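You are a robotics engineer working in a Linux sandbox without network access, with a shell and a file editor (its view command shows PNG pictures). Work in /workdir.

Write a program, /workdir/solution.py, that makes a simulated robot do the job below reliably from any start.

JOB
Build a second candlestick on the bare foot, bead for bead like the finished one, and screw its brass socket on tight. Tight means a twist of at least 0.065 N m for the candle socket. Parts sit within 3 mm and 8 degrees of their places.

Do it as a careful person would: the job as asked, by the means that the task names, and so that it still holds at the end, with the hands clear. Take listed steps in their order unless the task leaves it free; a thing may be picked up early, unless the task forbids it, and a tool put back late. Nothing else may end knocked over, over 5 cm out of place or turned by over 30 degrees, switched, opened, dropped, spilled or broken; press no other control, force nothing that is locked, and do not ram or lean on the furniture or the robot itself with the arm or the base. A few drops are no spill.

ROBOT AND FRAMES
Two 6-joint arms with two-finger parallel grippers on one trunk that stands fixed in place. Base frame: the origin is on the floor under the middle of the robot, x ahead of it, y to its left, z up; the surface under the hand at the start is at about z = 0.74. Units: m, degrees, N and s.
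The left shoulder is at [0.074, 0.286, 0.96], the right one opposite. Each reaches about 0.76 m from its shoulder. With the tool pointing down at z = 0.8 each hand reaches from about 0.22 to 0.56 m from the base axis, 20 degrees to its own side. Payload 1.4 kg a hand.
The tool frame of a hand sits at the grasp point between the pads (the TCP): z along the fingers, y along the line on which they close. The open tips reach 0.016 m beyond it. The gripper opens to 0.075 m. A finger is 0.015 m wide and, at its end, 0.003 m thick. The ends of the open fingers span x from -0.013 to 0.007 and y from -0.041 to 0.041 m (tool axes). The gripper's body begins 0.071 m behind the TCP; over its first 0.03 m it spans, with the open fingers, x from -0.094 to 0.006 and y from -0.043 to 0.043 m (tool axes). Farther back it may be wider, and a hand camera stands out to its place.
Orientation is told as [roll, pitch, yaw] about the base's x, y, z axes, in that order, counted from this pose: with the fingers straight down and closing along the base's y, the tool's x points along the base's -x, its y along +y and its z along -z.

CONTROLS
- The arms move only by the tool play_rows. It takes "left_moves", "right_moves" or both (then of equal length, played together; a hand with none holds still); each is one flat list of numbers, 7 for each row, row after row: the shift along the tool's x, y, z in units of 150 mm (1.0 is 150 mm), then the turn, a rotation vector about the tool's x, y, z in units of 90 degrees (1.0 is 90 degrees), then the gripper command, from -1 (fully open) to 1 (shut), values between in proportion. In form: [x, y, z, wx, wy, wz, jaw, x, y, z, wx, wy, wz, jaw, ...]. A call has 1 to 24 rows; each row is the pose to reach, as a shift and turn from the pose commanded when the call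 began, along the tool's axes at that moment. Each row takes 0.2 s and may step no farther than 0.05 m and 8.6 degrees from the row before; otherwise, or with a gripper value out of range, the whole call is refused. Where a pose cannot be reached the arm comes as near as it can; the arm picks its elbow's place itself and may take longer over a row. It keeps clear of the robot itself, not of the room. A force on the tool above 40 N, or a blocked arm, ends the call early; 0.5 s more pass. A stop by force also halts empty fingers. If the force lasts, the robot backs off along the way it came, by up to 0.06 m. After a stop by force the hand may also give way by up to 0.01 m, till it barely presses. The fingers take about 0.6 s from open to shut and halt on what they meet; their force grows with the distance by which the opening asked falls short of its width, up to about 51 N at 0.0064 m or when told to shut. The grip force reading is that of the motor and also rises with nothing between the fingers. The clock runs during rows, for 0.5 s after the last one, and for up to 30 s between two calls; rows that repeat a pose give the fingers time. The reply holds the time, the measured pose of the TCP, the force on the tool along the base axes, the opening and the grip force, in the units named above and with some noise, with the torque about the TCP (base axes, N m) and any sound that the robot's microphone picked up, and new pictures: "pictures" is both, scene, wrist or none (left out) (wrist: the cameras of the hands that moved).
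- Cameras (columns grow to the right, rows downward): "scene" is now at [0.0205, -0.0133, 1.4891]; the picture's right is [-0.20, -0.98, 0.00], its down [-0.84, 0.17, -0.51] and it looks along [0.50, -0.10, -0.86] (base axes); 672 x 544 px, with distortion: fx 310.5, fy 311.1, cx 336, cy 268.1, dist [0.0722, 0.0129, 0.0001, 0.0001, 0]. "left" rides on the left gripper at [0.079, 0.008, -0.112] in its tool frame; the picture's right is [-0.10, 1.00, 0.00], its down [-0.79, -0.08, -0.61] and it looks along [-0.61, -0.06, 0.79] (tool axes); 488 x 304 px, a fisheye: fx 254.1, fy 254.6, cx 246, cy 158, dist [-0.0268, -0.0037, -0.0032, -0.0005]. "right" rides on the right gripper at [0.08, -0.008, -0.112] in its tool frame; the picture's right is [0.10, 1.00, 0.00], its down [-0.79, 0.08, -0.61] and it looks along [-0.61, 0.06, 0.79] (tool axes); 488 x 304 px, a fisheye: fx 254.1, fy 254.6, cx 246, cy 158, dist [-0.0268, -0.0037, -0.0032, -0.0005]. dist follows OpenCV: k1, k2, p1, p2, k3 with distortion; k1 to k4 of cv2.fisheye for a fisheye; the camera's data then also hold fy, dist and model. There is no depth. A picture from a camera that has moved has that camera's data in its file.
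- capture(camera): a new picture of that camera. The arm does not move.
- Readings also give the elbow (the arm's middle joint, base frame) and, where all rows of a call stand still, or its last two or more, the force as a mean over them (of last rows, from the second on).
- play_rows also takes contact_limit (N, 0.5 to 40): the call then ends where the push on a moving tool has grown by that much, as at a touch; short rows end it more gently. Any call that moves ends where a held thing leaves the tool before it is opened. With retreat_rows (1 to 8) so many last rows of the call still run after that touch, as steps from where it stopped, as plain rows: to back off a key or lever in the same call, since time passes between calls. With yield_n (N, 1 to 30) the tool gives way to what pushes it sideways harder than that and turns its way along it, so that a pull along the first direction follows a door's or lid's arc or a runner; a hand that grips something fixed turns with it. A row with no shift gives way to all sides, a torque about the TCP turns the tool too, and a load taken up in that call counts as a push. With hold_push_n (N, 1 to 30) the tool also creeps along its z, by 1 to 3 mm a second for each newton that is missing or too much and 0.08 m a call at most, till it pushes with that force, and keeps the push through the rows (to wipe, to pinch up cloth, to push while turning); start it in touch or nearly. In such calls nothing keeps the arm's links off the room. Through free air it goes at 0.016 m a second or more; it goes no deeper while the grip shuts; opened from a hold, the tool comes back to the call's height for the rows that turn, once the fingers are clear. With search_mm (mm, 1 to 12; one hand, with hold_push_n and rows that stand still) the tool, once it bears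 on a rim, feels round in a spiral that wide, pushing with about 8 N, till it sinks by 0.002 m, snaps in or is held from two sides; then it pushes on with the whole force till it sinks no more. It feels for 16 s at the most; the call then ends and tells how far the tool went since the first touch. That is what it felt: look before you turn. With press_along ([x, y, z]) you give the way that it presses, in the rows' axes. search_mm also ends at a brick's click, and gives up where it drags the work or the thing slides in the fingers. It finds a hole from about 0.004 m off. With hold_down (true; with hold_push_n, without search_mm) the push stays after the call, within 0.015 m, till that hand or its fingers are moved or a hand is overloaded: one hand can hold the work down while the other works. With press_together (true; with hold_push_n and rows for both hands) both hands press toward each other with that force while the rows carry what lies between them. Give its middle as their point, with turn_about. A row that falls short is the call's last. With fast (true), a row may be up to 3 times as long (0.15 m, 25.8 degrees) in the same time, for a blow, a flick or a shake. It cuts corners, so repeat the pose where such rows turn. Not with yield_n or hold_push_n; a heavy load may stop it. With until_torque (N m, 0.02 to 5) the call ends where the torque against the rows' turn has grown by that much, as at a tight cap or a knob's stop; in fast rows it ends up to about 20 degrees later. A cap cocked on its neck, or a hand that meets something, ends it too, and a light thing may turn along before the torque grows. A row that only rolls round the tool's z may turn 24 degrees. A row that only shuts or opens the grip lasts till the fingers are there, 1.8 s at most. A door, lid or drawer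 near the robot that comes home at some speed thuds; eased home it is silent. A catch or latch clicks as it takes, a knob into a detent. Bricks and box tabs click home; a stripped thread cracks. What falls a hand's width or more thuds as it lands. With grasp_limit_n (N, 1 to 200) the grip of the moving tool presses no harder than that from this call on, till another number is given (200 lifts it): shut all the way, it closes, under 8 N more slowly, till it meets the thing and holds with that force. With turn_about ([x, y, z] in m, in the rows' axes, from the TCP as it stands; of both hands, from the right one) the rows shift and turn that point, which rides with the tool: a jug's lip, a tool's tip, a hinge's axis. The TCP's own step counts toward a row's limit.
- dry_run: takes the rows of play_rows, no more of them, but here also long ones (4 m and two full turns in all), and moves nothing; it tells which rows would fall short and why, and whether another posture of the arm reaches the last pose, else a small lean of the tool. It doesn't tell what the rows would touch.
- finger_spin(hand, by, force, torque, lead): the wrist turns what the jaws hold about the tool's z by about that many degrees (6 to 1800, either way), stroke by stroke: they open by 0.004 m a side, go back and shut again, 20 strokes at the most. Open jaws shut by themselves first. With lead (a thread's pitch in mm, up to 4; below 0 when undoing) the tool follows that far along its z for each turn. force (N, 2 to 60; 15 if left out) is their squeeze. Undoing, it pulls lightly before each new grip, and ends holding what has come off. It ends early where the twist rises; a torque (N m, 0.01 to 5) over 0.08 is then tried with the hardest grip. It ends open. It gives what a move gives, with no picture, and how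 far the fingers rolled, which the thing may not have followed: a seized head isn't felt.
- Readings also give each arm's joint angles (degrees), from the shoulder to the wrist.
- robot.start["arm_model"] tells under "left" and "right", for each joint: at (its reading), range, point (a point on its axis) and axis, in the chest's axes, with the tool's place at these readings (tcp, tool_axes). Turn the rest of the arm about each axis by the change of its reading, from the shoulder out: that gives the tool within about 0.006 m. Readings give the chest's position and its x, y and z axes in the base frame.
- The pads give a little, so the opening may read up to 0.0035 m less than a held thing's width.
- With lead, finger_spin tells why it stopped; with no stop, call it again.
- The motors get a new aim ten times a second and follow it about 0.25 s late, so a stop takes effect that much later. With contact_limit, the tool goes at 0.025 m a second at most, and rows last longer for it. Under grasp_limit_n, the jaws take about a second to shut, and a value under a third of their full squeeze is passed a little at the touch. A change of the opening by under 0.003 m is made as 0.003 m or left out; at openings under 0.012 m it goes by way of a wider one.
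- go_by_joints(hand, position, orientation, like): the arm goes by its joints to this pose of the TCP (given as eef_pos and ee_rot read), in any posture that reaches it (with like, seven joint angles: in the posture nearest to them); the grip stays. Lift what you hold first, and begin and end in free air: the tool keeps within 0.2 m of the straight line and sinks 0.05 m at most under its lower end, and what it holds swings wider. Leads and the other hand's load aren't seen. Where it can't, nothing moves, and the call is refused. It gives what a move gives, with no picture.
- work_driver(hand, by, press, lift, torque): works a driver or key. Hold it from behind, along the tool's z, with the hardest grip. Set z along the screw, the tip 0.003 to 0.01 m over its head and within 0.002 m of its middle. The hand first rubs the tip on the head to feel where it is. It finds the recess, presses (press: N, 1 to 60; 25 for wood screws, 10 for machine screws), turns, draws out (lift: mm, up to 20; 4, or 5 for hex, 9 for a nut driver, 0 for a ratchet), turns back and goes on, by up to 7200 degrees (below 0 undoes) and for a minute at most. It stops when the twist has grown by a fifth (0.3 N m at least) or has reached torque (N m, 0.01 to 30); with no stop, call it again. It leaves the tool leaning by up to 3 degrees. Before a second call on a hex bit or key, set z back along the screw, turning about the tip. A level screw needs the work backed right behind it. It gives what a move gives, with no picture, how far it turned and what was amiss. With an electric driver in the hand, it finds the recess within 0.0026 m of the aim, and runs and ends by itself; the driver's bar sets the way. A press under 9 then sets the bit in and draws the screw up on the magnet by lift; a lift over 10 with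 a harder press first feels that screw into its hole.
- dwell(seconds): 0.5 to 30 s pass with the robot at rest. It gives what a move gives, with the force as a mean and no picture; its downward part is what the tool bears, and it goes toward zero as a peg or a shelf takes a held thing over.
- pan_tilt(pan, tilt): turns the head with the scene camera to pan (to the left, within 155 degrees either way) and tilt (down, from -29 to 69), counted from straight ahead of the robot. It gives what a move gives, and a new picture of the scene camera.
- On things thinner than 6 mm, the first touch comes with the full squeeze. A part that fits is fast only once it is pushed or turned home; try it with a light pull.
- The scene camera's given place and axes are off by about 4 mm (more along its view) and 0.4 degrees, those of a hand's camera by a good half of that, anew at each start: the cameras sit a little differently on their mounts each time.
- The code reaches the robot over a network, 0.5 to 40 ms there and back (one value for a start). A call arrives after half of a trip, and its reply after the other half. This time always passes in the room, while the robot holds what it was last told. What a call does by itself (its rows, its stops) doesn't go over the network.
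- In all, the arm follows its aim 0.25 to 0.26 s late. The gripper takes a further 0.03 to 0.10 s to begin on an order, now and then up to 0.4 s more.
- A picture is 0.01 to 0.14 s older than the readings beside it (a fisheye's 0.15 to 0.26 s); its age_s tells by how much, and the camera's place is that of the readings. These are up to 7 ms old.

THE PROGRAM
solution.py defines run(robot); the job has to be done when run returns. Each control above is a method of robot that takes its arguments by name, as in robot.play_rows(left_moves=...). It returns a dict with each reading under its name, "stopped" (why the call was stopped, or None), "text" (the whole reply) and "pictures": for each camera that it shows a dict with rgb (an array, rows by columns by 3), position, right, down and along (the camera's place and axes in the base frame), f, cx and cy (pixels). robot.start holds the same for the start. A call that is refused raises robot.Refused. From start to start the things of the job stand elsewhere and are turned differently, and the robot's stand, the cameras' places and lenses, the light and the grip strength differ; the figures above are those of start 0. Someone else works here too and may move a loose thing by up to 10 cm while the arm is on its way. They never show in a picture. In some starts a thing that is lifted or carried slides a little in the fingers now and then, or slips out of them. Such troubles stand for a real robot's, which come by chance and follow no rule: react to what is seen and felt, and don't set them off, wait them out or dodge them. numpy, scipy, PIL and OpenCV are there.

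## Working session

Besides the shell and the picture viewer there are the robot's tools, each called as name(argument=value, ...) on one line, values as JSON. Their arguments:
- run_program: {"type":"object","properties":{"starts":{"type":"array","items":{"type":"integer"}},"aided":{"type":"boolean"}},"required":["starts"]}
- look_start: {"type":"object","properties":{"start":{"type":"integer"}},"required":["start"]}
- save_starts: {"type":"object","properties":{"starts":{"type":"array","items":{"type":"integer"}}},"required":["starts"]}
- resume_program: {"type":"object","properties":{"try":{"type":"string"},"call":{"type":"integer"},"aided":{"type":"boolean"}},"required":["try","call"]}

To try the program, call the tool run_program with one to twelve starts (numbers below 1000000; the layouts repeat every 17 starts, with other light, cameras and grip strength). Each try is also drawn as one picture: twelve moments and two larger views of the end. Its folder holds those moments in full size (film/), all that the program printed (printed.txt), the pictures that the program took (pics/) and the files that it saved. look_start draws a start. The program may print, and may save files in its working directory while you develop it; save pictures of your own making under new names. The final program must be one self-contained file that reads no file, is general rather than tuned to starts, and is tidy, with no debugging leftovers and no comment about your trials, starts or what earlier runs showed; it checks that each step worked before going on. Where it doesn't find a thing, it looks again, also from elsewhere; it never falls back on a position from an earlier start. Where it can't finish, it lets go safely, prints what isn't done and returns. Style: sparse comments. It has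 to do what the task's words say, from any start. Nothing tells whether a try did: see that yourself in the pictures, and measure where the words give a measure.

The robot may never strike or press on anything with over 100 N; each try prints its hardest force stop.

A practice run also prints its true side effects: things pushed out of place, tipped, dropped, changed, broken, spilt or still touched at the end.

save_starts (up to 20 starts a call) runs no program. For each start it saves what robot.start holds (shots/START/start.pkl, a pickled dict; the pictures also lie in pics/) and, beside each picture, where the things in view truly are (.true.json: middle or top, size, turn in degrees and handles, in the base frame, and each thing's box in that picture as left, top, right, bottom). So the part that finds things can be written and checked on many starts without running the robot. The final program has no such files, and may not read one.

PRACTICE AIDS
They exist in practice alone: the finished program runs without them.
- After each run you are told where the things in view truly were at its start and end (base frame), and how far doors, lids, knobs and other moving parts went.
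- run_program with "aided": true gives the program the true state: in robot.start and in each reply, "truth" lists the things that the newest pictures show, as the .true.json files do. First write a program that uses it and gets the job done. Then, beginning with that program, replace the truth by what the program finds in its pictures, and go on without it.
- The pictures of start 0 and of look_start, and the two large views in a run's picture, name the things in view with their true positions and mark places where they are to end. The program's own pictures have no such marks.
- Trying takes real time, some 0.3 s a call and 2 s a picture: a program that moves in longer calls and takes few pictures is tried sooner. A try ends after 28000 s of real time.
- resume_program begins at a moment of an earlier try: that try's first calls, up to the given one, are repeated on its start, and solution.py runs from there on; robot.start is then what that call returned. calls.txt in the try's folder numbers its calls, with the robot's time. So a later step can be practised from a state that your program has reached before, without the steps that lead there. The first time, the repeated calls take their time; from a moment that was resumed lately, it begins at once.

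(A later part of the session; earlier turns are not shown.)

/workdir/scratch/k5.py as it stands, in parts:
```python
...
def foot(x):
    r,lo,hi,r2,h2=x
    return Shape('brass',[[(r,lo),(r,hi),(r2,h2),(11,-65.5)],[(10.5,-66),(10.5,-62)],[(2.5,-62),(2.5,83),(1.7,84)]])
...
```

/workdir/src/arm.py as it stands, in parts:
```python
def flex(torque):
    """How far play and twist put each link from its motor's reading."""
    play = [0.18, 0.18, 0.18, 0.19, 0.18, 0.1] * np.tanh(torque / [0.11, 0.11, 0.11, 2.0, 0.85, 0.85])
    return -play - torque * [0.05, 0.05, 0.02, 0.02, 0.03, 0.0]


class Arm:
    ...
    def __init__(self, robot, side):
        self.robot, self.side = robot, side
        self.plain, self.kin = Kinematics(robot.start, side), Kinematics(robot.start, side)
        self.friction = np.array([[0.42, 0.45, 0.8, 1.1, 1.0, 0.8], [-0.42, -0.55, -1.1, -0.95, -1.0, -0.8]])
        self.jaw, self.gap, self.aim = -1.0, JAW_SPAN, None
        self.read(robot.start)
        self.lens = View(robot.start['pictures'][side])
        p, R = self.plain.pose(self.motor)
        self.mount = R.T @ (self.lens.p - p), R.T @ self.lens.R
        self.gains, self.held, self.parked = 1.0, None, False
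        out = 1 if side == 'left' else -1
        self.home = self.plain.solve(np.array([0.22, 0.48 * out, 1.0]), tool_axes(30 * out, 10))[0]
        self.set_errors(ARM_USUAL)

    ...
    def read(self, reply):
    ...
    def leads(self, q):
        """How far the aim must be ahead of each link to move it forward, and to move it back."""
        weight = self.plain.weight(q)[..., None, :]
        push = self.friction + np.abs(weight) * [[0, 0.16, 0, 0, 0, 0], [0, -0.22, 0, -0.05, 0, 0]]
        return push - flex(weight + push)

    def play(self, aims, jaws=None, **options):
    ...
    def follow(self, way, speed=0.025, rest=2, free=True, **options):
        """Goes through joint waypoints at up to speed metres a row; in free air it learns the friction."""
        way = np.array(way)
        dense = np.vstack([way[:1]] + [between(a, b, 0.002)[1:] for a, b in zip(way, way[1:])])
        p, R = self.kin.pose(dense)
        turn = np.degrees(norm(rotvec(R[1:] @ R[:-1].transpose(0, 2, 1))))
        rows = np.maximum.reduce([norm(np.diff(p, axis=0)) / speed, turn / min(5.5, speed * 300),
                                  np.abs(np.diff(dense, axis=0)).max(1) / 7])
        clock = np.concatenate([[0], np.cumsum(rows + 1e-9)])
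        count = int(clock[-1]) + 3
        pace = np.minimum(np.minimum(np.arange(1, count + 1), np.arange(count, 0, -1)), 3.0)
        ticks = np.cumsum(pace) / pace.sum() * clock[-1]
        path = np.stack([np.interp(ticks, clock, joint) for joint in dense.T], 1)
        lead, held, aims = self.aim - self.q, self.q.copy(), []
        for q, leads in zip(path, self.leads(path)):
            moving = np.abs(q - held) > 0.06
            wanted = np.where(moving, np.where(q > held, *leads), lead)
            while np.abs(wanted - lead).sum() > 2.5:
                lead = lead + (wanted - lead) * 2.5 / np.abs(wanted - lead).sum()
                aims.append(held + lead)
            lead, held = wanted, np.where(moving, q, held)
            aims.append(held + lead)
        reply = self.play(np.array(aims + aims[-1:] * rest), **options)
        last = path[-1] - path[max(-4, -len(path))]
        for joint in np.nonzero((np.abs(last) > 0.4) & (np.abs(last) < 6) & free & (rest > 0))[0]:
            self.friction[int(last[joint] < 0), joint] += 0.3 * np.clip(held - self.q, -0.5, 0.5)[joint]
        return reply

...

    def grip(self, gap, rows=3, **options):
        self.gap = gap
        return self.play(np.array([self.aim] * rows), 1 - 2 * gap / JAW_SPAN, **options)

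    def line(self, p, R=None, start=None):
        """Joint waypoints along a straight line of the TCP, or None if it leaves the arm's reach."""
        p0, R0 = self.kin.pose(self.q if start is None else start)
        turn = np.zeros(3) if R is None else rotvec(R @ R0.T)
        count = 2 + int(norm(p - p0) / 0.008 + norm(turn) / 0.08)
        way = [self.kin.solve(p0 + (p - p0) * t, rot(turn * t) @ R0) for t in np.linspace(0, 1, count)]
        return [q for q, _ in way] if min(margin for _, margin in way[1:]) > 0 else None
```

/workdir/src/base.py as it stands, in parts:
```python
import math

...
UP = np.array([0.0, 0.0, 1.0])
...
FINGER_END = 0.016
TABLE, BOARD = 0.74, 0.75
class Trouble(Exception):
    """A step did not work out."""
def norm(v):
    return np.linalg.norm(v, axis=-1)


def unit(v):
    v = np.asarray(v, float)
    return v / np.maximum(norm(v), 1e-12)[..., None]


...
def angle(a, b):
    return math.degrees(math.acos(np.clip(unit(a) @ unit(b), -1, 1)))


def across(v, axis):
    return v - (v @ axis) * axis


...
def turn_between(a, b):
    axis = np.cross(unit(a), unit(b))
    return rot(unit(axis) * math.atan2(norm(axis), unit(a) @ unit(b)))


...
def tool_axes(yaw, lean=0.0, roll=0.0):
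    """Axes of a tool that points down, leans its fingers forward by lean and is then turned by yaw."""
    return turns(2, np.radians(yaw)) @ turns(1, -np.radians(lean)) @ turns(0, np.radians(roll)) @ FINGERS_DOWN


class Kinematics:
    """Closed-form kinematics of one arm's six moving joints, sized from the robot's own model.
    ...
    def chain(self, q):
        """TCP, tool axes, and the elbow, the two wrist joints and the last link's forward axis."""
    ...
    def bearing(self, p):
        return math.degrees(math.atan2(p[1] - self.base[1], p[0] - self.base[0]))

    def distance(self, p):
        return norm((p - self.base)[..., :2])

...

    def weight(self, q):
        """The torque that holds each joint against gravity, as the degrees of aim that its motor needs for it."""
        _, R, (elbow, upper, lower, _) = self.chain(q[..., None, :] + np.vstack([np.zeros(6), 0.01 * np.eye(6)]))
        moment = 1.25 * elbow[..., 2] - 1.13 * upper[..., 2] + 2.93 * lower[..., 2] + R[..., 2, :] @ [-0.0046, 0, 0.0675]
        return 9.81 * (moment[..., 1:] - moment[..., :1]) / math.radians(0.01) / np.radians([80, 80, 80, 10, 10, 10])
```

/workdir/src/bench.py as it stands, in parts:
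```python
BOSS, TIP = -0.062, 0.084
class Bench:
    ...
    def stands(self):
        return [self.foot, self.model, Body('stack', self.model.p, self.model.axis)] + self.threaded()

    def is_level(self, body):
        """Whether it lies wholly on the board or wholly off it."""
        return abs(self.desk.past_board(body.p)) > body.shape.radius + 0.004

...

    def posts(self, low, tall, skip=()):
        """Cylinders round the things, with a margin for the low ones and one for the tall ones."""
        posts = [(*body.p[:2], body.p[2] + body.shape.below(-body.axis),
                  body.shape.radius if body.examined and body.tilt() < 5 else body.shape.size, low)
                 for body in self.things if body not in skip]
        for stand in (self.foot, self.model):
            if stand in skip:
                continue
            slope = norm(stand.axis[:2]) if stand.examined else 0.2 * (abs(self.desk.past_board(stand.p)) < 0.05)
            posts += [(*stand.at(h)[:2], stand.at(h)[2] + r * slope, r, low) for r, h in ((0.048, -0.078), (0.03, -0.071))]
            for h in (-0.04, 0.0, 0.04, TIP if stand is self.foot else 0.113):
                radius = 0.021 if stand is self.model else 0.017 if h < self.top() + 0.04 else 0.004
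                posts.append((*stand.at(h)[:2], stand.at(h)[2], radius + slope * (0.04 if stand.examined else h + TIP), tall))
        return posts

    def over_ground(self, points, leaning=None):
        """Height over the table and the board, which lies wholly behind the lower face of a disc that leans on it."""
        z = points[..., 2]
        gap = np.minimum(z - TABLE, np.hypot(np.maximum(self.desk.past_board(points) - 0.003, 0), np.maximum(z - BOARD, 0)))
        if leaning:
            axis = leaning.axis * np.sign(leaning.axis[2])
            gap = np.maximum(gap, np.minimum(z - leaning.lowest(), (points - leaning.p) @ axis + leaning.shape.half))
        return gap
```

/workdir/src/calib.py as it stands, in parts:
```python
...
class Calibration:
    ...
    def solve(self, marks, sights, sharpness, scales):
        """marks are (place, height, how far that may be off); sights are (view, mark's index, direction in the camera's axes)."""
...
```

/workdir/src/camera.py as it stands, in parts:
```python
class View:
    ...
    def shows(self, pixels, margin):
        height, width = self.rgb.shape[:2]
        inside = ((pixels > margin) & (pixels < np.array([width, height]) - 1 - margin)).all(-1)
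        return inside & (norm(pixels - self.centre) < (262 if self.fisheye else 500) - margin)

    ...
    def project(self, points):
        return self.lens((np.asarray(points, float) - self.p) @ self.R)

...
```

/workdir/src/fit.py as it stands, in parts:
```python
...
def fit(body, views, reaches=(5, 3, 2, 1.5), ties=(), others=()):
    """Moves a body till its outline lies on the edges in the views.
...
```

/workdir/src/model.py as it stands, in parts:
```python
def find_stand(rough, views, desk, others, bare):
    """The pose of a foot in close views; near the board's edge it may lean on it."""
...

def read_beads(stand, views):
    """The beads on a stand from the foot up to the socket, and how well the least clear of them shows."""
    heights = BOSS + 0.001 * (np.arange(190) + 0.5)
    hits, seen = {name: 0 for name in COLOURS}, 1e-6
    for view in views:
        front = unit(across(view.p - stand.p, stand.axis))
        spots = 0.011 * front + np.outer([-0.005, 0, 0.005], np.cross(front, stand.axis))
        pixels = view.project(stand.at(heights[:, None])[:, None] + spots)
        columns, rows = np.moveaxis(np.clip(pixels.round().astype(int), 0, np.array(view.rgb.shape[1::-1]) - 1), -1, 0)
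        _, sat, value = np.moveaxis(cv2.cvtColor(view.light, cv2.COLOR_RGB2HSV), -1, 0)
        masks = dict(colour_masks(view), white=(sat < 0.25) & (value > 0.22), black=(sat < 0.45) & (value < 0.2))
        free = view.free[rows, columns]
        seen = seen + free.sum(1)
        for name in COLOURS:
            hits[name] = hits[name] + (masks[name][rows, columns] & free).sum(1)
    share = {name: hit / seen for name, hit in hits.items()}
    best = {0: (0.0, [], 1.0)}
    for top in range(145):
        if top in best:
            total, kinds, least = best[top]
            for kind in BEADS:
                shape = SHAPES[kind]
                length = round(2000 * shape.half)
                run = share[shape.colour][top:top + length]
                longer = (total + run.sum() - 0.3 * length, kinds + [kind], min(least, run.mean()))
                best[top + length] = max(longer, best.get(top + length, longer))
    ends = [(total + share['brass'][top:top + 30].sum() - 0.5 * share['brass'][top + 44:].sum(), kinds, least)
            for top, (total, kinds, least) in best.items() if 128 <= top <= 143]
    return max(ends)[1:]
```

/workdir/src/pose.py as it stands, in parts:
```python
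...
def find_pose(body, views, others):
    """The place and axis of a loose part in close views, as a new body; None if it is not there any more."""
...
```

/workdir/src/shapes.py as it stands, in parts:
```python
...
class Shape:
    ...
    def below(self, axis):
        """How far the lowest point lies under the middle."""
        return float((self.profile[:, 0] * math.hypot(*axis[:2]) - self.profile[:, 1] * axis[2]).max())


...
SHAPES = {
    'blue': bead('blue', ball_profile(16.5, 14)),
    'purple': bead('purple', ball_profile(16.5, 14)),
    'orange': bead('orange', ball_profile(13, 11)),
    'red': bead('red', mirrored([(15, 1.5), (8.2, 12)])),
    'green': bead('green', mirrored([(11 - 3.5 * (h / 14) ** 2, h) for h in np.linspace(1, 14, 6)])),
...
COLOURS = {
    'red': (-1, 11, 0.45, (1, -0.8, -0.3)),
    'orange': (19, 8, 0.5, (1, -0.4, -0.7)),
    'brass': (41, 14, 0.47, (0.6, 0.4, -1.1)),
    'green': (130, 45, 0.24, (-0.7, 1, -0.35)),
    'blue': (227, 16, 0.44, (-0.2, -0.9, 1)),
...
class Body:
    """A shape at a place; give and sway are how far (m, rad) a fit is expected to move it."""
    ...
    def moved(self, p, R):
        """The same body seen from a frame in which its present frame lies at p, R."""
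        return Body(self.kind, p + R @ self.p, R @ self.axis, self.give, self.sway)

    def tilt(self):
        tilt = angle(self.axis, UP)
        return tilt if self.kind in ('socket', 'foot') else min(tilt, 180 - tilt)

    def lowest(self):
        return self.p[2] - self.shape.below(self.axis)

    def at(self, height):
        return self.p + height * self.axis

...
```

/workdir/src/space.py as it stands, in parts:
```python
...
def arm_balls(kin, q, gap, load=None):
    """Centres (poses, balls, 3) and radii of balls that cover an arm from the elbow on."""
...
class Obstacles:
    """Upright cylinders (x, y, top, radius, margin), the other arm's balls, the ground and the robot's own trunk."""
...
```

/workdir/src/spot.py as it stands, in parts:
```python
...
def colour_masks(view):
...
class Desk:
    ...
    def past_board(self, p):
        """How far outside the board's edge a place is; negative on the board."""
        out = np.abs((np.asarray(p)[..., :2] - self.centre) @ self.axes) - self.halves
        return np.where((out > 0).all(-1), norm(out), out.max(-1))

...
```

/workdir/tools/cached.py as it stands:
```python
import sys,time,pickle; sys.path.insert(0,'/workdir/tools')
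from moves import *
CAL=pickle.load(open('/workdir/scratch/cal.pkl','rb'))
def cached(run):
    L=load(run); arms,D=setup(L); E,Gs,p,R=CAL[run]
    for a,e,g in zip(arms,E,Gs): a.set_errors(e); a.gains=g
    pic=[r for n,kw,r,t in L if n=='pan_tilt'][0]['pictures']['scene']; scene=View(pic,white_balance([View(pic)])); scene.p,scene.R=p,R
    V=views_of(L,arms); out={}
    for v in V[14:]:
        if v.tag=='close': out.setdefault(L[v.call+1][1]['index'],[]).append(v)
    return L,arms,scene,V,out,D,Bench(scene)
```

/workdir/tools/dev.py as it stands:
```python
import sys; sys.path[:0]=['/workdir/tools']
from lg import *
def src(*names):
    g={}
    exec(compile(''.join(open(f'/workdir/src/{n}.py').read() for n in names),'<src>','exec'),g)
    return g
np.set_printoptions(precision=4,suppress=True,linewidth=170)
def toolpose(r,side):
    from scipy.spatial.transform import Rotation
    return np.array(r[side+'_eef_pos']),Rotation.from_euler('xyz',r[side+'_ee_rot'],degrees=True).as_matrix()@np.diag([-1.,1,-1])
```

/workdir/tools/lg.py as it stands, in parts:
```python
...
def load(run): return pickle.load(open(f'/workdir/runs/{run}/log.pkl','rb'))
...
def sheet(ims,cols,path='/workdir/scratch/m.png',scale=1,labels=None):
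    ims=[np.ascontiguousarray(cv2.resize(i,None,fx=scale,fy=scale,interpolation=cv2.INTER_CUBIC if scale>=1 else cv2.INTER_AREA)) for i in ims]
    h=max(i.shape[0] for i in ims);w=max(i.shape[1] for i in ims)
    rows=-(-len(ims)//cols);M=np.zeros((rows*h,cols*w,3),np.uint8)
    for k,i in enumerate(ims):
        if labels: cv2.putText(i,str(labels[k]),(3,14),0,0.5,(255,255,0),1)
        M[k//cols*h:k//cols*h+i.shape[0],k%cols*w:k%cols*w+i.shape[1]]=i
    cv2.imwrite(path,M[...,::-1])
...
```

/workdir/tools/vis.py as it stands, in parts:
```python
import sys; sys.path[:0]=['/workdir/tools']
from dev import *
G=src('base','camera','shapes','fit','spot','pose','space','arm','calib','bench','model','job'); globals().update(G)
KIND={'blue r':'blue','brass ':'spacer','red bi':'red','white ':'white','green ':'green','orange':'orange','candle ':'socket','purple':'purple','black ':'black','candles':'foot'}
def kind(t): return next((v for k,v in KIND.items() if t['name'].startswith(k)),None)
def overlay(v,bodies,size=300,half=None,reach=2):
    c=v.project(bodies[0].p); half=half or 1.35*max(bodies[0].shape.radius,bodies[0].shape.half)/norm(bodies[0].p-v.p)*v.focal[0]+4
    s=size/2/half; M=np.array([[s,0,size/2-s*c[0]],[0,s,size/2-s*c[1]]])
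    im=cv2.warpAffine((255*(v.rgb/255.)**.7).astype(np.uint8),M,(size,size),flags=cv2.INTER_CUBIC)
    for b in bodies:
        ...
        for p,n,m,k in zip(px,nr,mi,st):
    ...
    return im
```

```bash
cd /workdir
head -42 runs/011_start4/notes.txt | cut -c1-170; sed -n 90,140p scratch/e7.py
```

```text
held 0.0048 56.8 candlest [0.504, 0.039, 0.834] tilt 0 yaw -91.0
  carry [ -3.59  -3.6  -18.87] [ 0.2  -2.06 -1.52  1.62 -1.13  0.05]
  carry [-10.03  -7.55 -12.7 ] [ 0.29 -2.58 -1.59 -1.21 -0.78  0.02]
  carry [ -4.59  -3.89 -10.56] [ 0.38 -2.64 -2.73 -1.39 -0.56  0.03]
  carry [-2.5  -1.63  1.59] [ 0.39 -2.66 -1.93 -2.68 -0.43  0.02]
  carry [-1.49 -1.15  2.87] [ 0.44 -2.75 -1.01 -3.85 -0.3   0.05]
up candlest [0.5, 0.039, 0.894] tilt 1 yaw -96.0 [0.5  0.04 0.93] [-0.1, -0.8, -6.1]
  carry [  6.48   3.25 -12.34] [ 0.54 -5.09  0.43 -4.33 -0.39 -0.16]
  carry [2.83 0.96 0.35] [ 0.58 -4.62 -0.01 -4.47 -0.53 -0.53]
  carry [3.47 2.52 3.19] [ 0.46 -4.21 -0.04 -4.52 -0.81 -0.67]
  carry [3.84 1.91 2.32] [ 0.47 -3.74 -0.36 -4.25 -0.96 -0.72]
  carry [4.75 3.65 1.4 ] [ 0.43 -3.81 -0.18 -4.07 -0.89 -0.56]
  carry [4.24 4.9  4.21] [ 0.2  -3.49  0.18 -4.1  -0.77 -0.32]
  carry [-2.13 -0.23  0.07] [ 0.04 -2.87 -0.5  -3.91 -0.62 -0.07]
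  carry [-1.75 -0.81 -0.42] [ 0.01 -2.46 -1.01 -3.74 -0.49  0.12]
over candlest [0.299, -0.093, 0.885] tilt 1 yaw -93.0 [ 0.3  -0.09  0.92]
  carry [ 2.02  1.73 12.9 ] [ 0.03 -1.15 -0.01 -4.7  -0.45  0.17]
  carry [-0.09  0.8   5.7 ] [-0.07 -0.18 -0.6  -4.11 -0.39  0.26]
  carry [0.92 1.56 4.03] [-0.13 -0.31 -0.05 -4.5  -0.32  0.37]
  carry [2.27 2.04 8.5 ] [-0.07  0.52  0.46 -4.98 -0.15  0.55]
  carry [2.47 1.87 8.05] [ 0.02  1.47  1.1  -5.74 -0.02  0.65]
  carry [2.02 2.58 7.64] [-0.03  2.43  1.59 -6.24  0.12  0.74]
down candlest [0.302, -0.09, 0.824] tilt 0 yaw -93.0 [ 0.31 -0.09  0.86] [-4.8, -5.0, 17.4] [-0.03  2.43  1.59 -6.24  0.12  0.74]
relaxed candlest [0.302, -0.09, 0.824] tilt 0 yaw -93.0
free candlest [0.302, -0.09, 0.824] tilt 0 yaw -93.0
held 0.0273
up candle s [0.498, -0.19, 0.803] tilt 0 yaw -103.0 rel mm [ 4.47  4.82 18.57]
align candle s [0.303, -0.095, 0.946] tilt 0 yaw -74.0 miss [ -1.   5. -15.]
align candle s [0.303, -0.088, 0.932] tilt 0 yaw -74.0 miss [-1. -2. -1.]
align candle s [0.302, -0.089, 0.931] tilt 0 yaw -74.0 miss [ 0. -1. -0.]
align candle s [0.302, -0.089, 0.931] tilt 0 yaw -74.0 miss [ 0. -1. -0.]
align candle s [0.302, -0.089, 0.93] tilt 0 yaw -74.0 miss [ 0. -1.  1.]
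down candle s [0.302, -0.089, 0.928] tilt 0 yaw -74.0 candlest [0.302, -0.09, 0.824] tilt 0 yaw -93.0 [3.3, 3.7, -0.2] [-0.09 -1.84  0.75 -0.87 -0.03 -0.78] [309.01 -84.1
down candle s [0.303, -0.088, 0.926] tilt 0 yaw -74.0 candlest [0.302, -0.09, 0.824] tilt 0 yaw -93.0 [-2.4, -1.8, 1.5] [-0.1   1.19  0.45 -0.65  0.81 -0.73] [310.08 -83.
down candle s [0.302, -0.09, 0.923] tilt 0 yaw -73.0 candlest [0.302, -0.09, 0.824] tilt 0 yaw -93.0 [-1.2, -2.4, 1.1] [-0.07  1.32  0.08 -0.83  0.6  -0.66] [309.66 -85.1
calls 97
spin 180 ['fingers rolled: 7.0', 'strokes: 2', 'stopped: the twist at the wrist rose to the torque asked for'] candle s [0.303, -0.09, 0.923] tilt 0 yaw -83.0 candlest [0
spin 360 ['fingers rolled: 19.0', 'strokes: 2', 'stopped: the twist at the wrist rose to the torque asked for'] candle s [0.303, -0.09, 0.923] tilt 0 yaw -105.0 candlest 
spin 720 ['fingers rolled: 7.0', 'strokes: 2', 'stopped: the twist at the wrist rose to the torque asked for'] candle s [0.305, -0.09, 0.923] tilt 0 yaw -114.0 candlest [
spin 720 ['fingers rolled: 6.0', 'strokes: 2', 'stopped: the twist at the wrist rose to the torque asked for'] candle s [0.306, -0.09, 0.923] tilt 0 yaw -121.0 candlest [
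spin 720 ['fingers rolled: 6.0', 'strokes: 2', 'stopped: the twist at the wrist rose to the torque asked for'] candle s [0.307, -0.091, 0.923] tilt 0 yaw -125.0 candlest 
        miss = tip + [0, 0, h + 0.004] - T[name]['centre']; say('align', st(name), 'miss', miss * 1000)
        if k and norm(miss[:2]) < .0006: break
        glide(a, a.kin.pose(a.q)[0] + miss, R, 0.005)
    for dz in (0.003, 0.003, 0.003):
        glide(a, a.kin.pose(a.q)[0] - [0, 0, dz], R, 0.003, settle=False)
        look('down socket', ['right']); say('down', st(name), st(F), a.reply['right_ft_force'], a.aim - a.q, a.kin.pose(a.q)[0] * 1000)
    say('calls', len(robot.log))
    for by in (180, 360, 720, 720, 720):
        r = a.read(robot.finger_spin(hand='right', by=by, force=15, torque=0.07, lead=1.25)); look('spin', ['right'])
        say('spin', by, more(r), st(name), st(F), r['right_torque'], a.kin.pose(a.q)[0] * 1000, a.q, a.width, r['time'])
```

```bash
cd /workdir && cat > scratch/k7.py <<'E'
import sys; sys.path.insert(0,'/workdir/tools')
from vis import *
import pickle
st=pickle.load(open('shots/0/start.pkl','rb')); k=Kinematics(st,'right'); print(k.limits.T, k.hand, k.wrist, k.upper,k.fore,k.base)
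for d in (.25,.3,.34,.37,.39,.42,.46,.5,.56):
    s=''
    for lam in range(-30,100,10):
        best=-99
        for ph in range(-90,91,15):
            best=max(best,min(k.solve(k.base*[1,1,0]+[d,0,z],tool_axes(ph,lam))[1] for z in (.985,.86)))
        s+=' %3d'%best
    print(d,s)
print('roll range at lean 0')
for d in (.2,.25,.3,.34,.37,.39,.41,.43):
    print(d,[ph for ph in range(-180,181,15) if min(k.solve(k.base*[1,1,0]+[d,0,z],tool_axes(ph,0))[1] for z in (.96,.93))>2])
E
python3 scratch/k7.py
```

```text
[[-148.  -88.    2.  -88.    2. -118.]
 [ 173.  118.  175.   88.  178.  118.]] [0.044  0.     0.1663] 0.07393177082291175 0.264042515609817 0.25224499987850074 [ 0.06   -0.3     0.9601]
0.25    7   9  10  11  20  29  28  26  23  21  15   8 -45
0.3    7   9  10  11  20  31  37  35  30  28  18  12 -29
0.34    6   7   9   9  18  31  41  41  37  31  25  19 -10
0.37    3   5   6   6  16  29  38  41  43  37  29  22  -5
0.39    1   3   4   4  13  28  35  42  41  38  30  23  -1
0.42   -2  -1   0   0   8  24  31  38  43  39  32  25   3
0.46  -19 -16 -15 -15  -9  15  25  33  40  43  41  27   7
0.5  -19 -18 -17 -15  -7   0  17  27  35  41  43  28   9
0.56  -16 -15 -14 -12  -6  -6  -6  15  25  33  39  35  19
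roll range at lean 0
0.2 [-120, -105, -90, -75, -60, -45, -30, -15, 0, 15, 30, 45, 60, 75, 90, 105, 120]
0.25 [-120, -105, -90, -75, -60, -45, -30, -15, 0, 15, 30, 45, 60, 75, 90, 105, 120]
0.3 [-120, -105, -90, -75, -60, -45, -30, -15, 0, 15, 30, 45, 60, 75, 90, 105, 120]
0.34 [-120, -105, -90, -75, -60, -45, -30, -15, 0, 15, 30, 45, 60, 75, 90, 105, 120]
0.37 [-120, -105, -90, -75, -60, -45, -30, -15, 0, 15, 30, 45, 60, 75, 90, 105, 120]
0.39 [-120, -105, -90, -75, -60, -45, -30, -15, 0, 15, 30, 45, 60, 75, 90, 105, 120]
0.41 [-120, -105, -90, -75, -60, -45, 45, 60, 75, 90, 105, 120]
0.43 [-120, -105, -90, -75, 75, 90, 105, 120]
```

```bash
cd /workdir && python3 - <<'E'
s=open('src/bench.py').read()
a=s.index('    def posts('); b=s.index('    def over_ground')
s=s[:a]+'''    def posts(self, low, tall, skip=()):
        """Cylinders round the things, with a margin for the low ones and one for the tall ones."""
        posts = [(*body.p[:2], body.p[2] + body.shape.below(-body.axis),
                  body.shape.radius if body.examined and body.tilt() < 5 else body.shape.size, low)
                 for body in self.things if body not in skip]
        for stand in (self.foot, self.model):
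            if stand in skip:
                continue
            slope = norm(stand.axis[:2]) if stand.examined else 0.2 * (not self.is_level(stand))
            posts += [(*stand.at(h)[:2], stand.at(h)[2] + r * slope, r, low) for r, h in ((0.048, -0.078), (0.03, -0.071))]
            if stand is self.model:
                parts = [(0.113, 0.021)]
            else:
                parts = [(self.top(), 0.021 if 'socket' in self.stack else 0.017)] + [(h, 0.003) for h in (-0.04, 0.0, 0.04, TIP)]
            posts += [(*stand.at(h)[:2], stand.at(h)[2], r + slope * (0.04 if stand.examined else h + TIP), tall) for h, r in parts]
        return posts

    def others(self, body):
        return [other for other in self.things + self.stands() if norm(other.p - body.p) > 1e-6]

    def rest(self, body, views):
        """Refines a pose by what the body lies on."""
        for level in (TABLE, BOARD):
            if abs(body.lowest() - level) < 0.0045:
                if body.tilt() < (3 if body.kind == 'foot' else 8) and self.is_level(body):
                    body.axis, body.sway = UP.copy(), 0.001
                fit(body, views, (2.5, 1.5), [(UP, level + body.shape.below(body.axis), 0.00015)], self.others(body))
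        body.examined = True
        return body

    def free_spots(self, radius, clear, skip):
        """Level places on the work top where a thing of that radius keeps clear of all else."""
        grid = np.stack(np.meshgrid(np.arange(0.2, 0.56, 0.01), np.arange(-0.4, 0.41, 0.01)), -1).reshape(-1, 2)
        past = self.desk.past_board(grid)
        free = (np.abs(past) > radius + 0.012) & (past < 0.17) & (grid[:, 0] > 0.175 + radius)
        for x, y, top, size, _ in self.posts(0, 0, skip):
            free &= norm(grid - [x, y]) > radius + size + clear + 0.06 * (top > BOARD + 0.1)
        return np.column_stack([grid, self.desk.level(grid)])[free]

'''+s[b:]
open('src/bench.py','w').write(s)

s=open('src/arm.py').read()
s=s.replace('''        weight = self.plain.weight(q)[..., None, :]
''','''        weight = self.plain.weight(q, self.burden)[..., None, :]
''').replace('''        return push - flex(weight + push)
''','''        return push - flex(weight + push) + weight - self.plain.weight(q)[..., None, :]
''').replace("self.gains, self.held, self.parked = 1.0, None, False","self.gains, self.held, self.burden, self.parked = 1.0, None, 0.0, False")
s=s.replace('''    def grip(self''','''    def relax(self):
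        """Lets each joint rest where it is."""
        aim = self.q + self.leads(self.q).mean(0)
        self.play(np.linspace(self.aim, aim, 3 + int(np.abs(aim - self.aim).sum() / 2))[1:])

    def grip(self''')
s=s.replace("& free & (rest > 0))[0]","& (free and rest > 0 and not self.burden))[0]")
s+='''
    def glide(self, p, R=None, speed=0.008, **options):
        way = self.line(p, R)
        if way is None:
            raise Trouble('the %s arm cannot go straight there' % self.side)
        self.follow(way, speed, **options)
        return way[-1]

    def carried(self):
        """What the hand holds, in the base frame."""
        return self.held.moved(*self.kin.pose(self.q))
'''
open('src/arm.py','w').write(s)

s=open('src/base.py').read()
s=s.replace("def weight(self, q):","def weight(self, q, load=0.0):").replace("        _, R, (elbow, upper, lower, _) = self.chain(q[..., None, :]","        p, R, (elbow, upper, lower, _) = self.chain(q[..., None, :]")
s=s.replace("+ R[..., 2, :] @ [-0.0046, 0, 0.0675]\n","+ R[..., 2, :] @ [-0.0046, 0, 0.0675]\n        moment = moment + load * p[..., 2]\n")
open('src/base.py','w').write(s)

s=open('src/model.py').read()
a=s.index('def read_beads'); b=s.index('    best = {0:')
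s=s[:a]+'''def colours_along(stand, views):
    """For each colour, its share of the left, middle and right of a stand's front, millimetre by millimetre from the boss up."""
    heights = BOSS + 0.001 * (np.arange(190) + 0.5)
    hits, seen = dict.fromkeys(COLOURS, 0), 1e-6
    for view in views:
        front = unit(across(view.p - stand.p, stand.axis))
        spots = 0.011 * front + np.outer([-0.005, 0, 0.005], np.cross(front, stand.axis))
        pixels = view.project(stand.at(heights[:, None])[:, None] + spots)
        columns, rows = np.moveaxis(np.clip(pixels.round().astype(int), 0, np.array(view.rgb.shape[1::-1]) - 1), -1, 0)
        _, sat, value = np.moveaxis(cv2.cvtColor(view.light, cv2.COLOR_RGB2HSV), -1, 0)
        masks = dict(colour_masks(view), white=(sat < 0.25) & (value > 0.22), black=(sat < 0.45) & (value < 0.2))
        free = view.free[rows, columns]
        seen = seen + free
        for name in COLOURS:
            hits[name] = hits[name] + (masks[name][rows, columns] & free)
    return {name: hit / seen for name, hit in hits.items()}


def beads_shown(stand, views, kinds):
    """How well each of these beads shows in its place on a stand."""
    shares = colours_along(stand, views)
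    tops = np.cumsum([round(2000 * SHAPES[kind].half) for kind in kinds])
    return [shares[SHAPES[kind].colour][bottom:top].mean(0).min() for kind, bottom, top in zip(kinds, [0, *tops], tops)]


def read_beads(stand, views):
    """The beads on a finished candlestick from the foot up, and how well the least clear of them shows."""
    share = {name: shares.mean(1) for name, shares in colours_along(stand, views).items()}
'''+s[b:]
open('src/model.py','w').write(s)
E
cat > src/grasp.py <<'E'


HOVER = 0.045
LEANS = (0, 10, -10, 20, -20, 30, -30, 40, -40, 50, 60, 70, 80)


class Grip:
    """A way to take a body: the hand's lean against its axis, and its turn about that axis."""

    def __init__(self, arm, body, sign, yaw, lean, spare):
        self.arm, self.lean, self.gap = arm, lean, grip_width(body.kind) + spare
        self.R = turn_between(UP + [1e-9, 0, 0], sign * body.axis) @ tool_axes(yaw, lean)
        self.held = held_at(body.kind, lean)
        self.cost = 0.0

    def pose(self, body, back=0.0):
        axis = self.R @ self.held.axis
        R = turn_between(axis, body.axis * np.sign(body.axis @ axis)) @ self.R
        return body.p - R @ self.held.p - back * R[:, 2], R


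def grip_width(kind):
    return {'foot': 0.005, 'socket': 0.028}.get(kind, 2 * SHAPES[kind].radius)


def held_at(kind, lean):
    """Where a body is to lie in the tool's axes, as deep between the pads as its underside allows."""
    height, floor = {'foot': (0.03, 0.03), 'socket': (0.008, 0.012)}.get(kind, (0.0, SHAPES[kind].half - 0.002))
    sin, cos = math.sin(math.radians(lean)), math.cos(math.radians(lean))
    axis = np.array([-sin, 0, -cos])
    depth = np.clip((floor - 0.005 * abs(sin)) / cos, 0.0025, {'foot': 0.014, 'socket': 0.011}.get(kind, 0.0085))
    return Body(kind, np.array([0.003 - 0.3 * depth, 0, FINGER_END - depth]) - height * axis, axis)


def clearances(arm, bench, q, gap, skip, leaning=None, load=None):
    """For each pose, the room between the hand and the things, and between the hand and the ground."""
    centres, radii = arm_balls(arm.kin, q, gap, load)
    radii = radii + 0.004 * (radii > 0.0115)
    things = Obstacles(bench.posts(0.0, 0.004, skip), None, lambda points: np.ones(points.shape[:-1]))
    return things.room(centres, radii), (bench.over_ground(centres, leaning) - radii).min(-1)


def find_grips(arm, bench, body, leans):
    """All ways in which the arm can take the body, each with a cost for how awkward it is."""
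    grips = []
    leaning = body if body.kind in ('spacer', 'white') and 5 < body.tilt() < 65 else None
    signs = (1,) if body.kind in ('socket', 'foot') else (1, -1) if body.tilt() > 30 else (np.sign(body.axis[2]),)
    for sign, lean, yaw in itertools.product(signs, leans, arm.kin.bearing(body.p) + np.arange(0, 360, 10)):
        grip = Grip(arm, body, sign, yaw, lean, 0.014)
        slant = angle(grip.R[:, 2], -UP)
        if slant > 60:
            continue
        q, margins = zip(*(arm.kin.solve(*grip.pose(body, back)) for back in (0, 0.02, HOVER)))
        if min(margins) < 2:
            continue
        strain = slant / 60 + max(0, 8 - min(margins)) / 6 + abs(q[0][5]) / 200 + abs(q[0][4] - 90) / 60
        for spare, price in ((0.014, 0), (0.008, 1)):
            grip = Grip(arm, body, sign, yaw, lean, spare + 0.016 * (body.kind == 'foot'))
            room, floor = (values.min() for values in clearances(arm, bench, np.array(q), grip.gap, [body], leaning))
            if room > 0.001 and floor > -0.0005:
                grip.cost = strain + price + max(0, 0.01 - room) / 0.003 + max(0, 0.001 - floor) / 0.001
                grips.append(grip)
                if room > 0.006 and floor > 0.001:
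                    break
    return grips


def over_rod(foot, held, R, height):
    """The tool's pose, turned about as R, with the held part in line with the rod and its underside that high over the tip."""
    R = turn_between(R @ held.axis, foot.axis) @ R
    return foot.at(TIP + height) - R @ held.at(-held.shape.half), R


def lean_of(held):
    return math.degrees(math.atan2(-held.axis[0], -held.axis[2]))


def rod_approach(arm, bench, held, depth):
    """The cost and the tool's axes of the easiest way to bring the held part down the rod; None if there is none."""
    ways = []
    for yaw in range(-90, 91, 15):
        R = tool_axes(arm.kin.bearing(bench.foot.p) + yaw, lean_of(held))
        q, margins = zip(*(arm.kin.solve(*over_rod(bench.foot, held, R, height)) for height in (0.03, 0, -depth)))
        if min(margins) > 2.5:
            room, floor = clearances(arm, bench, np.array(q), grip_width(held.kind) + 0.012, [bench.foot])
            if min(room.min(), floor.min()) > 0.008:
                ways.append((max(0, 8 - min(margins)) / 4 + abs(yaw) / 120 + abs(q[1][4] - 90) / 30 + max(0, 0.02 - room.min()) / 0.01, R))
    return min(ways, key=lambda way: way[0], default=None)


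def set_downs(arm, bench, held, spots, skip):
    """Poses in which the held body stands on one of the spots, as upright as can be: (tilt, position, axes)."""
    lean = lean_of(held)
    for spot in spots:
        for slant in sorted({round(lean), 45, 38, 30, 15, -15, -23, -30}, key=lambda slant: abs(slant - lean)):
            for yaw in (0, 25, -25, 50, -50, 80, -80) if -32 <= slant <= 45 else ():
                R = tool_axes(arm.kin.bearing(spot) + yaw, slant)
                R = turn_between(R @ held.axis, UP) @ R if slant == round(lean) else R
                p = spot + held.shape.below(R @ held.axis) * UP - R @ held.p
                q, margins = zip(*(arm.kin.solve(at, R) for at in (p, p + 0.06 * UP, p - HOVER * R[:, 2])))
                if min(margins) > 4:
                    room, floor = clearances(arm, bench, np.array(q), grip_width(held.kind) + 0.02, skip)
                    if room.min() > 0.008 and floor.min() > -0.001:
                        yield abs(slant - lean), p, R
                        break
E
sed -i 's/^import math$/import itertools\nimport math/' src/base.py
sed -i "s/'model','job')/'model','grasp','job')/" tools/vis.py
cat > scratch/k8.py <<'E'
import sys; sys.path.insert(0,'/workdir/tools')
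from cached import *
np.set_printoptions(precision=2)
for run in list(CAL):
    L,arms,scene,V,out,D,b=cached(run); s=run[4:]+' '
    b.model=b.rest(find_stand(b.model,out[0],b.desk,b.things,False),out[0]); b.foot=b.rest(find_stand(b.foot,out[1],b.desk,b.things,True),out[1])
    print(run,np.array(beads_shown(b.model,out[0][:1],'blue spacer red white green spacer orange socket'.split())),np.array(beads_shown(b.foot,out[1][:1],'blue spacer red white green spacer orange'.split())))
    t0=time.time()
    for i,views in [(1,None)]+list(out.items()):
        if views is not None and i<2: continue
        if i==1: f=b.foot
        else:
          k,p=D['bodies'][i]; x=min([x for x in b.things if x.kind==k],key=lambda x:norm(x.p-p),default=None)
          f=x and find_pose(x,views,b.others(x))
          if f is None: continue
          b.things[b.things.index(x)]=b.rest(f,views)
        gs=[g for a in arms for g in find_grips(a,b,f,LEANS)]
        g=min(gs,key=lambda g:g.cost+abs(g.lean)/40,default=None)
        s+=' %s/%d:%s'%(f.kind[:3],f.tilt(),g and '%s%d(%.1f)'%(g.arm.side[0],g.lean,g.cost))
    print(s,'%.0fs'%(time.time()-t0))
E
python3 scratch/k8.py
```

```text
015_start0 [0.75 0.73 0.67 1.   0.89 0.91 0.82 0.87] [0. 0. 0. 0. 0. 0. 0.]
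start0  foo/0:r10(0.2) blu/0:r0(0.0) soc/47:r50(0.3) red/0:r0(0.1) ora/0:r0(0.1) gre/1:r0(0.2) spa/0:l0(0.3) spa/0:l0(0.0) whi/0:l0(0.2) 7s
016_start35 [0.75 0.64 0.58 0.92 0.82 0.82 0.77 0.97] [0. 0. 0. 0. 0. 0. 0.]
start35  foo/0:l0(0.0) red/4:r0(0.2) ora/4:l0(0.8) soc/0:r0(0.1) whi/0:l0(0.0) spa/0:l0(0.0) blu/67:l50(0.4) spa/43:l-30(0.7) 6s
016_start37 [0.82 0.91 0.75 1.   0.89 1.   0.82 0.97] [0.   0.09 0.   0.   0.   0.   0.  ]
start37  foo/0:r0(0.4) blu/66:None red/3:r0(0.1) spa/33:l60(2.0) gre/3:r0(0.2) spa/0:l10(1.8) soc/0:l0(0.0) whi/42:r70(2.4) ora/65:None 7s
016_start39 [0.57 0.91 0.79 1.   0.89 0.91 0.77 0.97] [0. 1. 0. 0. 0. 0. 0.]
start39  foo/0:r30(0.5) soc/0:r10(0.2) blu/14:r0(0.4) gre/0:r0(0.4) spa/0:l20(0.7) red/6:l30(1.2) whi/40:l0(1.1) ora/0:l-10(0.7) 5s
016_start41 [0.79 0.82 0.58 1.   0.07 0.   0.   0.  ] [0. 1. 0. 0. 0. 0. 0.]
start41  foo/0:l0(0.4) blu/0:r0(0.1) red/0:r0(0.0) soc/9:r20(0.3) ora/0:r0(0.0) spa/27:l-30(0.3) spa/2:r0(0.1) gre/0:l0(0.1) whi/4:l0(0.3) 6s
016_start42 [0.68 0.73 0.71 0.92 0.82 1.   0.77 0.95] [0. 0. 0. 0. 0. 0. 0.]
start42  foo/8:l30(0.5) spa/41:r-40(0.5) gre/0:r0(0.0) ora/0:l0(0.0) spa/0:r0(0.0) whi/0:l0(0.0) red/0:l0(0.0) blu/0:l0(0.0) 6s
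016_start43 [0.79 0.73 0.67 1.   0.86 0.82 0.82 0.95] [0. 1. 0. 0. 0. 0. 0.]
start43  foo/12:l0(0.4) blu/0:r0(0.1) gre/0:r0(0.1) ora/4:r0(0.4) spa/0:r0(0.1) red/0:r0(0.4) whi/0:l0(0.0) soc/2:r40(1.0) 5s
016_start46 [0.71 0.64 0.54 1.   0.86 0.73 0.77 0.97] [0. 0. 0. 1. 0. 0. 0.]
start46  foo/8:l0(0.2) soc/0:r20(0.4) ora/2:r30(0.9) blu/2:r0(0.1) spa/0:r0(0.5) spa/36:l-30(0.4) gre/84:None whi/0:l10(0.4) red/0:l0(0.1) 5s
016_start48 [0.75 0.73 0.67 1.   0.86 0.91 0.82 1.  ] [0. 0. 0. 0. 0. 0. 0.]
start48  foo/0:r30(0.5) gre/0:r0(0.4) blu/47:r20(0.9) whi/3:r0(0.1) soc/0:r0(0.0) spa/0:r0(0.4) red/0:r0(0.0) spa/0:l0(0.1) 5s
016_start50 [0.71 0.64 0.67 1.   0.75 0.91 0.73 0.95] [0.   0.55 0.   0.   0.   0.   0.  ]
start50  foo/0:r0(0.0) gre/0:r0(0.2) ora/0:r0(0.3) blu/0:r0(0.0) spa/36:None soc/42:r30(0.7) red/0:r0(0.0) spa/43:r70(3.0) 5s
```

```bash
cd /workdir && cat > scratch/k9.py <<'E'
import sys; sys.path.insert(0,'/workdir/tools')
from cached import *
np.set_printoptions(precision=3)
ims=[]
for run,kinds in (('016_start37',('blue','orange','white')),('016_start46',('green',)),('016_start50',('spacer',))):
    L,arms,scene,V,out,D,b=cached(run)
    ims.append(scene.rgb[150:400,130:560])
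    for i,views in out.items():
        k,p=D['bodies'][i]
        if i<2 or k not in kinds: continue
        x=min([x for x in b.things if x.kind==k],key=lambda x:norm(x.p-p)); f=find_pose(x,views,b.others(x)); b.things[b.things.index(x)]=b.rest(f,views)
        print(run,k,f.p,f.axis,'low %.4f'%f.lowest(),'past %.3f'%b.desk.past_board(f.p),[(round(a.kin.distance(f.p),2),round(a.kin.bearing(f.p))) for a in arms],'near',min((round(norm(o.p-f.p),3),o.kind) for o in b.things if o is not f))
        leaning=f if k in('spacer','white') else None
        res=[]
        for a in arms:
            for sign,lean,yaw in itertools.product((1,-1),LEANS,range(0,360,10)):
                g=Grip(a,f,sign,yaw,lean,.008)
                if angle(g.R[:,2],-UP)>60: continue
                q,m=zip(*(a.kin.solve(*g.pose(f,back)) for back in (0,.02,HOVER)))
                if min(m)<2: continue
                r,fl=(v.min() for v in clearances(a,b,np.array(q),g.gap,[f],leaning)); res.append((round(min(r,fl+.0015)*1000,1),a.side,lean,round(angle(g.R[:,2],-UP)),round(r*1000,1),round(fl*1000,1)))
        print('   ',len(res),[tuple(map(str,r)) for r in sorted(res)[-3:]])
sheet(ims,3,scale=1.4)
E
python3 scratch/k9.py
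```

```text
016_start37 blue [ 0.229 -0.265  0.757] [-0.913  0.104  0.394] low 0.7401 past 0.029 [(np.float64(0.6), -72), (np.float64(0.17), 11)] near (np.float64(0.074), 'purple')
    105 [('-18.1', 'right', '80', '36', '-1.7', '-19.6'), ('-13.2', 'right', '80', '34', '-13.2', '-6.6'), ('-11.0', 'right', '80', '33', '-7.8', '-12.5')]
016_start37 white [0.253 0.071 0.754] [-0.678  0.001  0.735] low 0.7396 past 0.008 [(np.float64(0.31), -48), (np.float64(0.41), 63)] near (np.float64(0.1), 'orange')
    337 [('0.4', 'right', '80', '50', '0.4', '0.9'), ('2.6', 'right', '70', '42', '4.1', '1.1'), ('4.4', 'right', '70', '37', '10.5', '2.9')]
016_start37 orange [0.225 0.167 0.751] [0.903 0.094 0.418] low 0.7377 past 0.036 [(np.float64(0.23), -37), (np.float64(0.49), 71)] near (np.float64(0.1), 'white')
    141 [('-8.2', 'left', '60', '31', '-8.2', '-6.3'), ('-7.3', 'left', '60', '39', '-7.3', '-8.1'), ('-6.5', 'left', '50', '41', '-3.5', '-8.0')]
016_start46 green [0.633 0.047 0.751] [-0.08  -0.993  0.091] low 0.7400 past 0.013 [(np.float64(0.62), -25), (np.float64(0.68), 31)] near (np.float64(0.125), 'black')
    42 [('-17.4', 'right', '80', '54', '-17.4', '-14.1'), ('-11.9', 'right', '70', '46', '-2.3', '-13.4'), ('-9.3', 'right', '70', '37', '-9.3', '-7.2')]
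016_start50 spacer [ 0.259 -0.261  0.751] [-0.588  0.049  0.807] low 0.7395 past 0.009 [(np.float64(0.59), -71), (np.float64(0.19), 12)] near (np.float64(0.053), 'red')
    154 [('-0.3', 'right', '-40', '5', '-0.3', '0.5'), ('0.0', 'left', '60', '46', '3.0', '-1.5'), ('2.8', 'left', '50', '22', '2.8', '2.1')]
016_start50 spacer [0.251 0.126 0.753] [-0.68   0.084  0.729] low 0.7411 past 0.004 [(np.float64(0.25), -43), (np.float64(0.46), 67)] near (np.float64(0.165), 'black')
    286 [('-9.7', 'right', '70', '50', '-9.7', '-0.9'), ('-3.6', 'right', '70', '44', '-3.6', '0.6'), ('-1.7', 'right', '70', '38', '-1.7', '2.4')]
```

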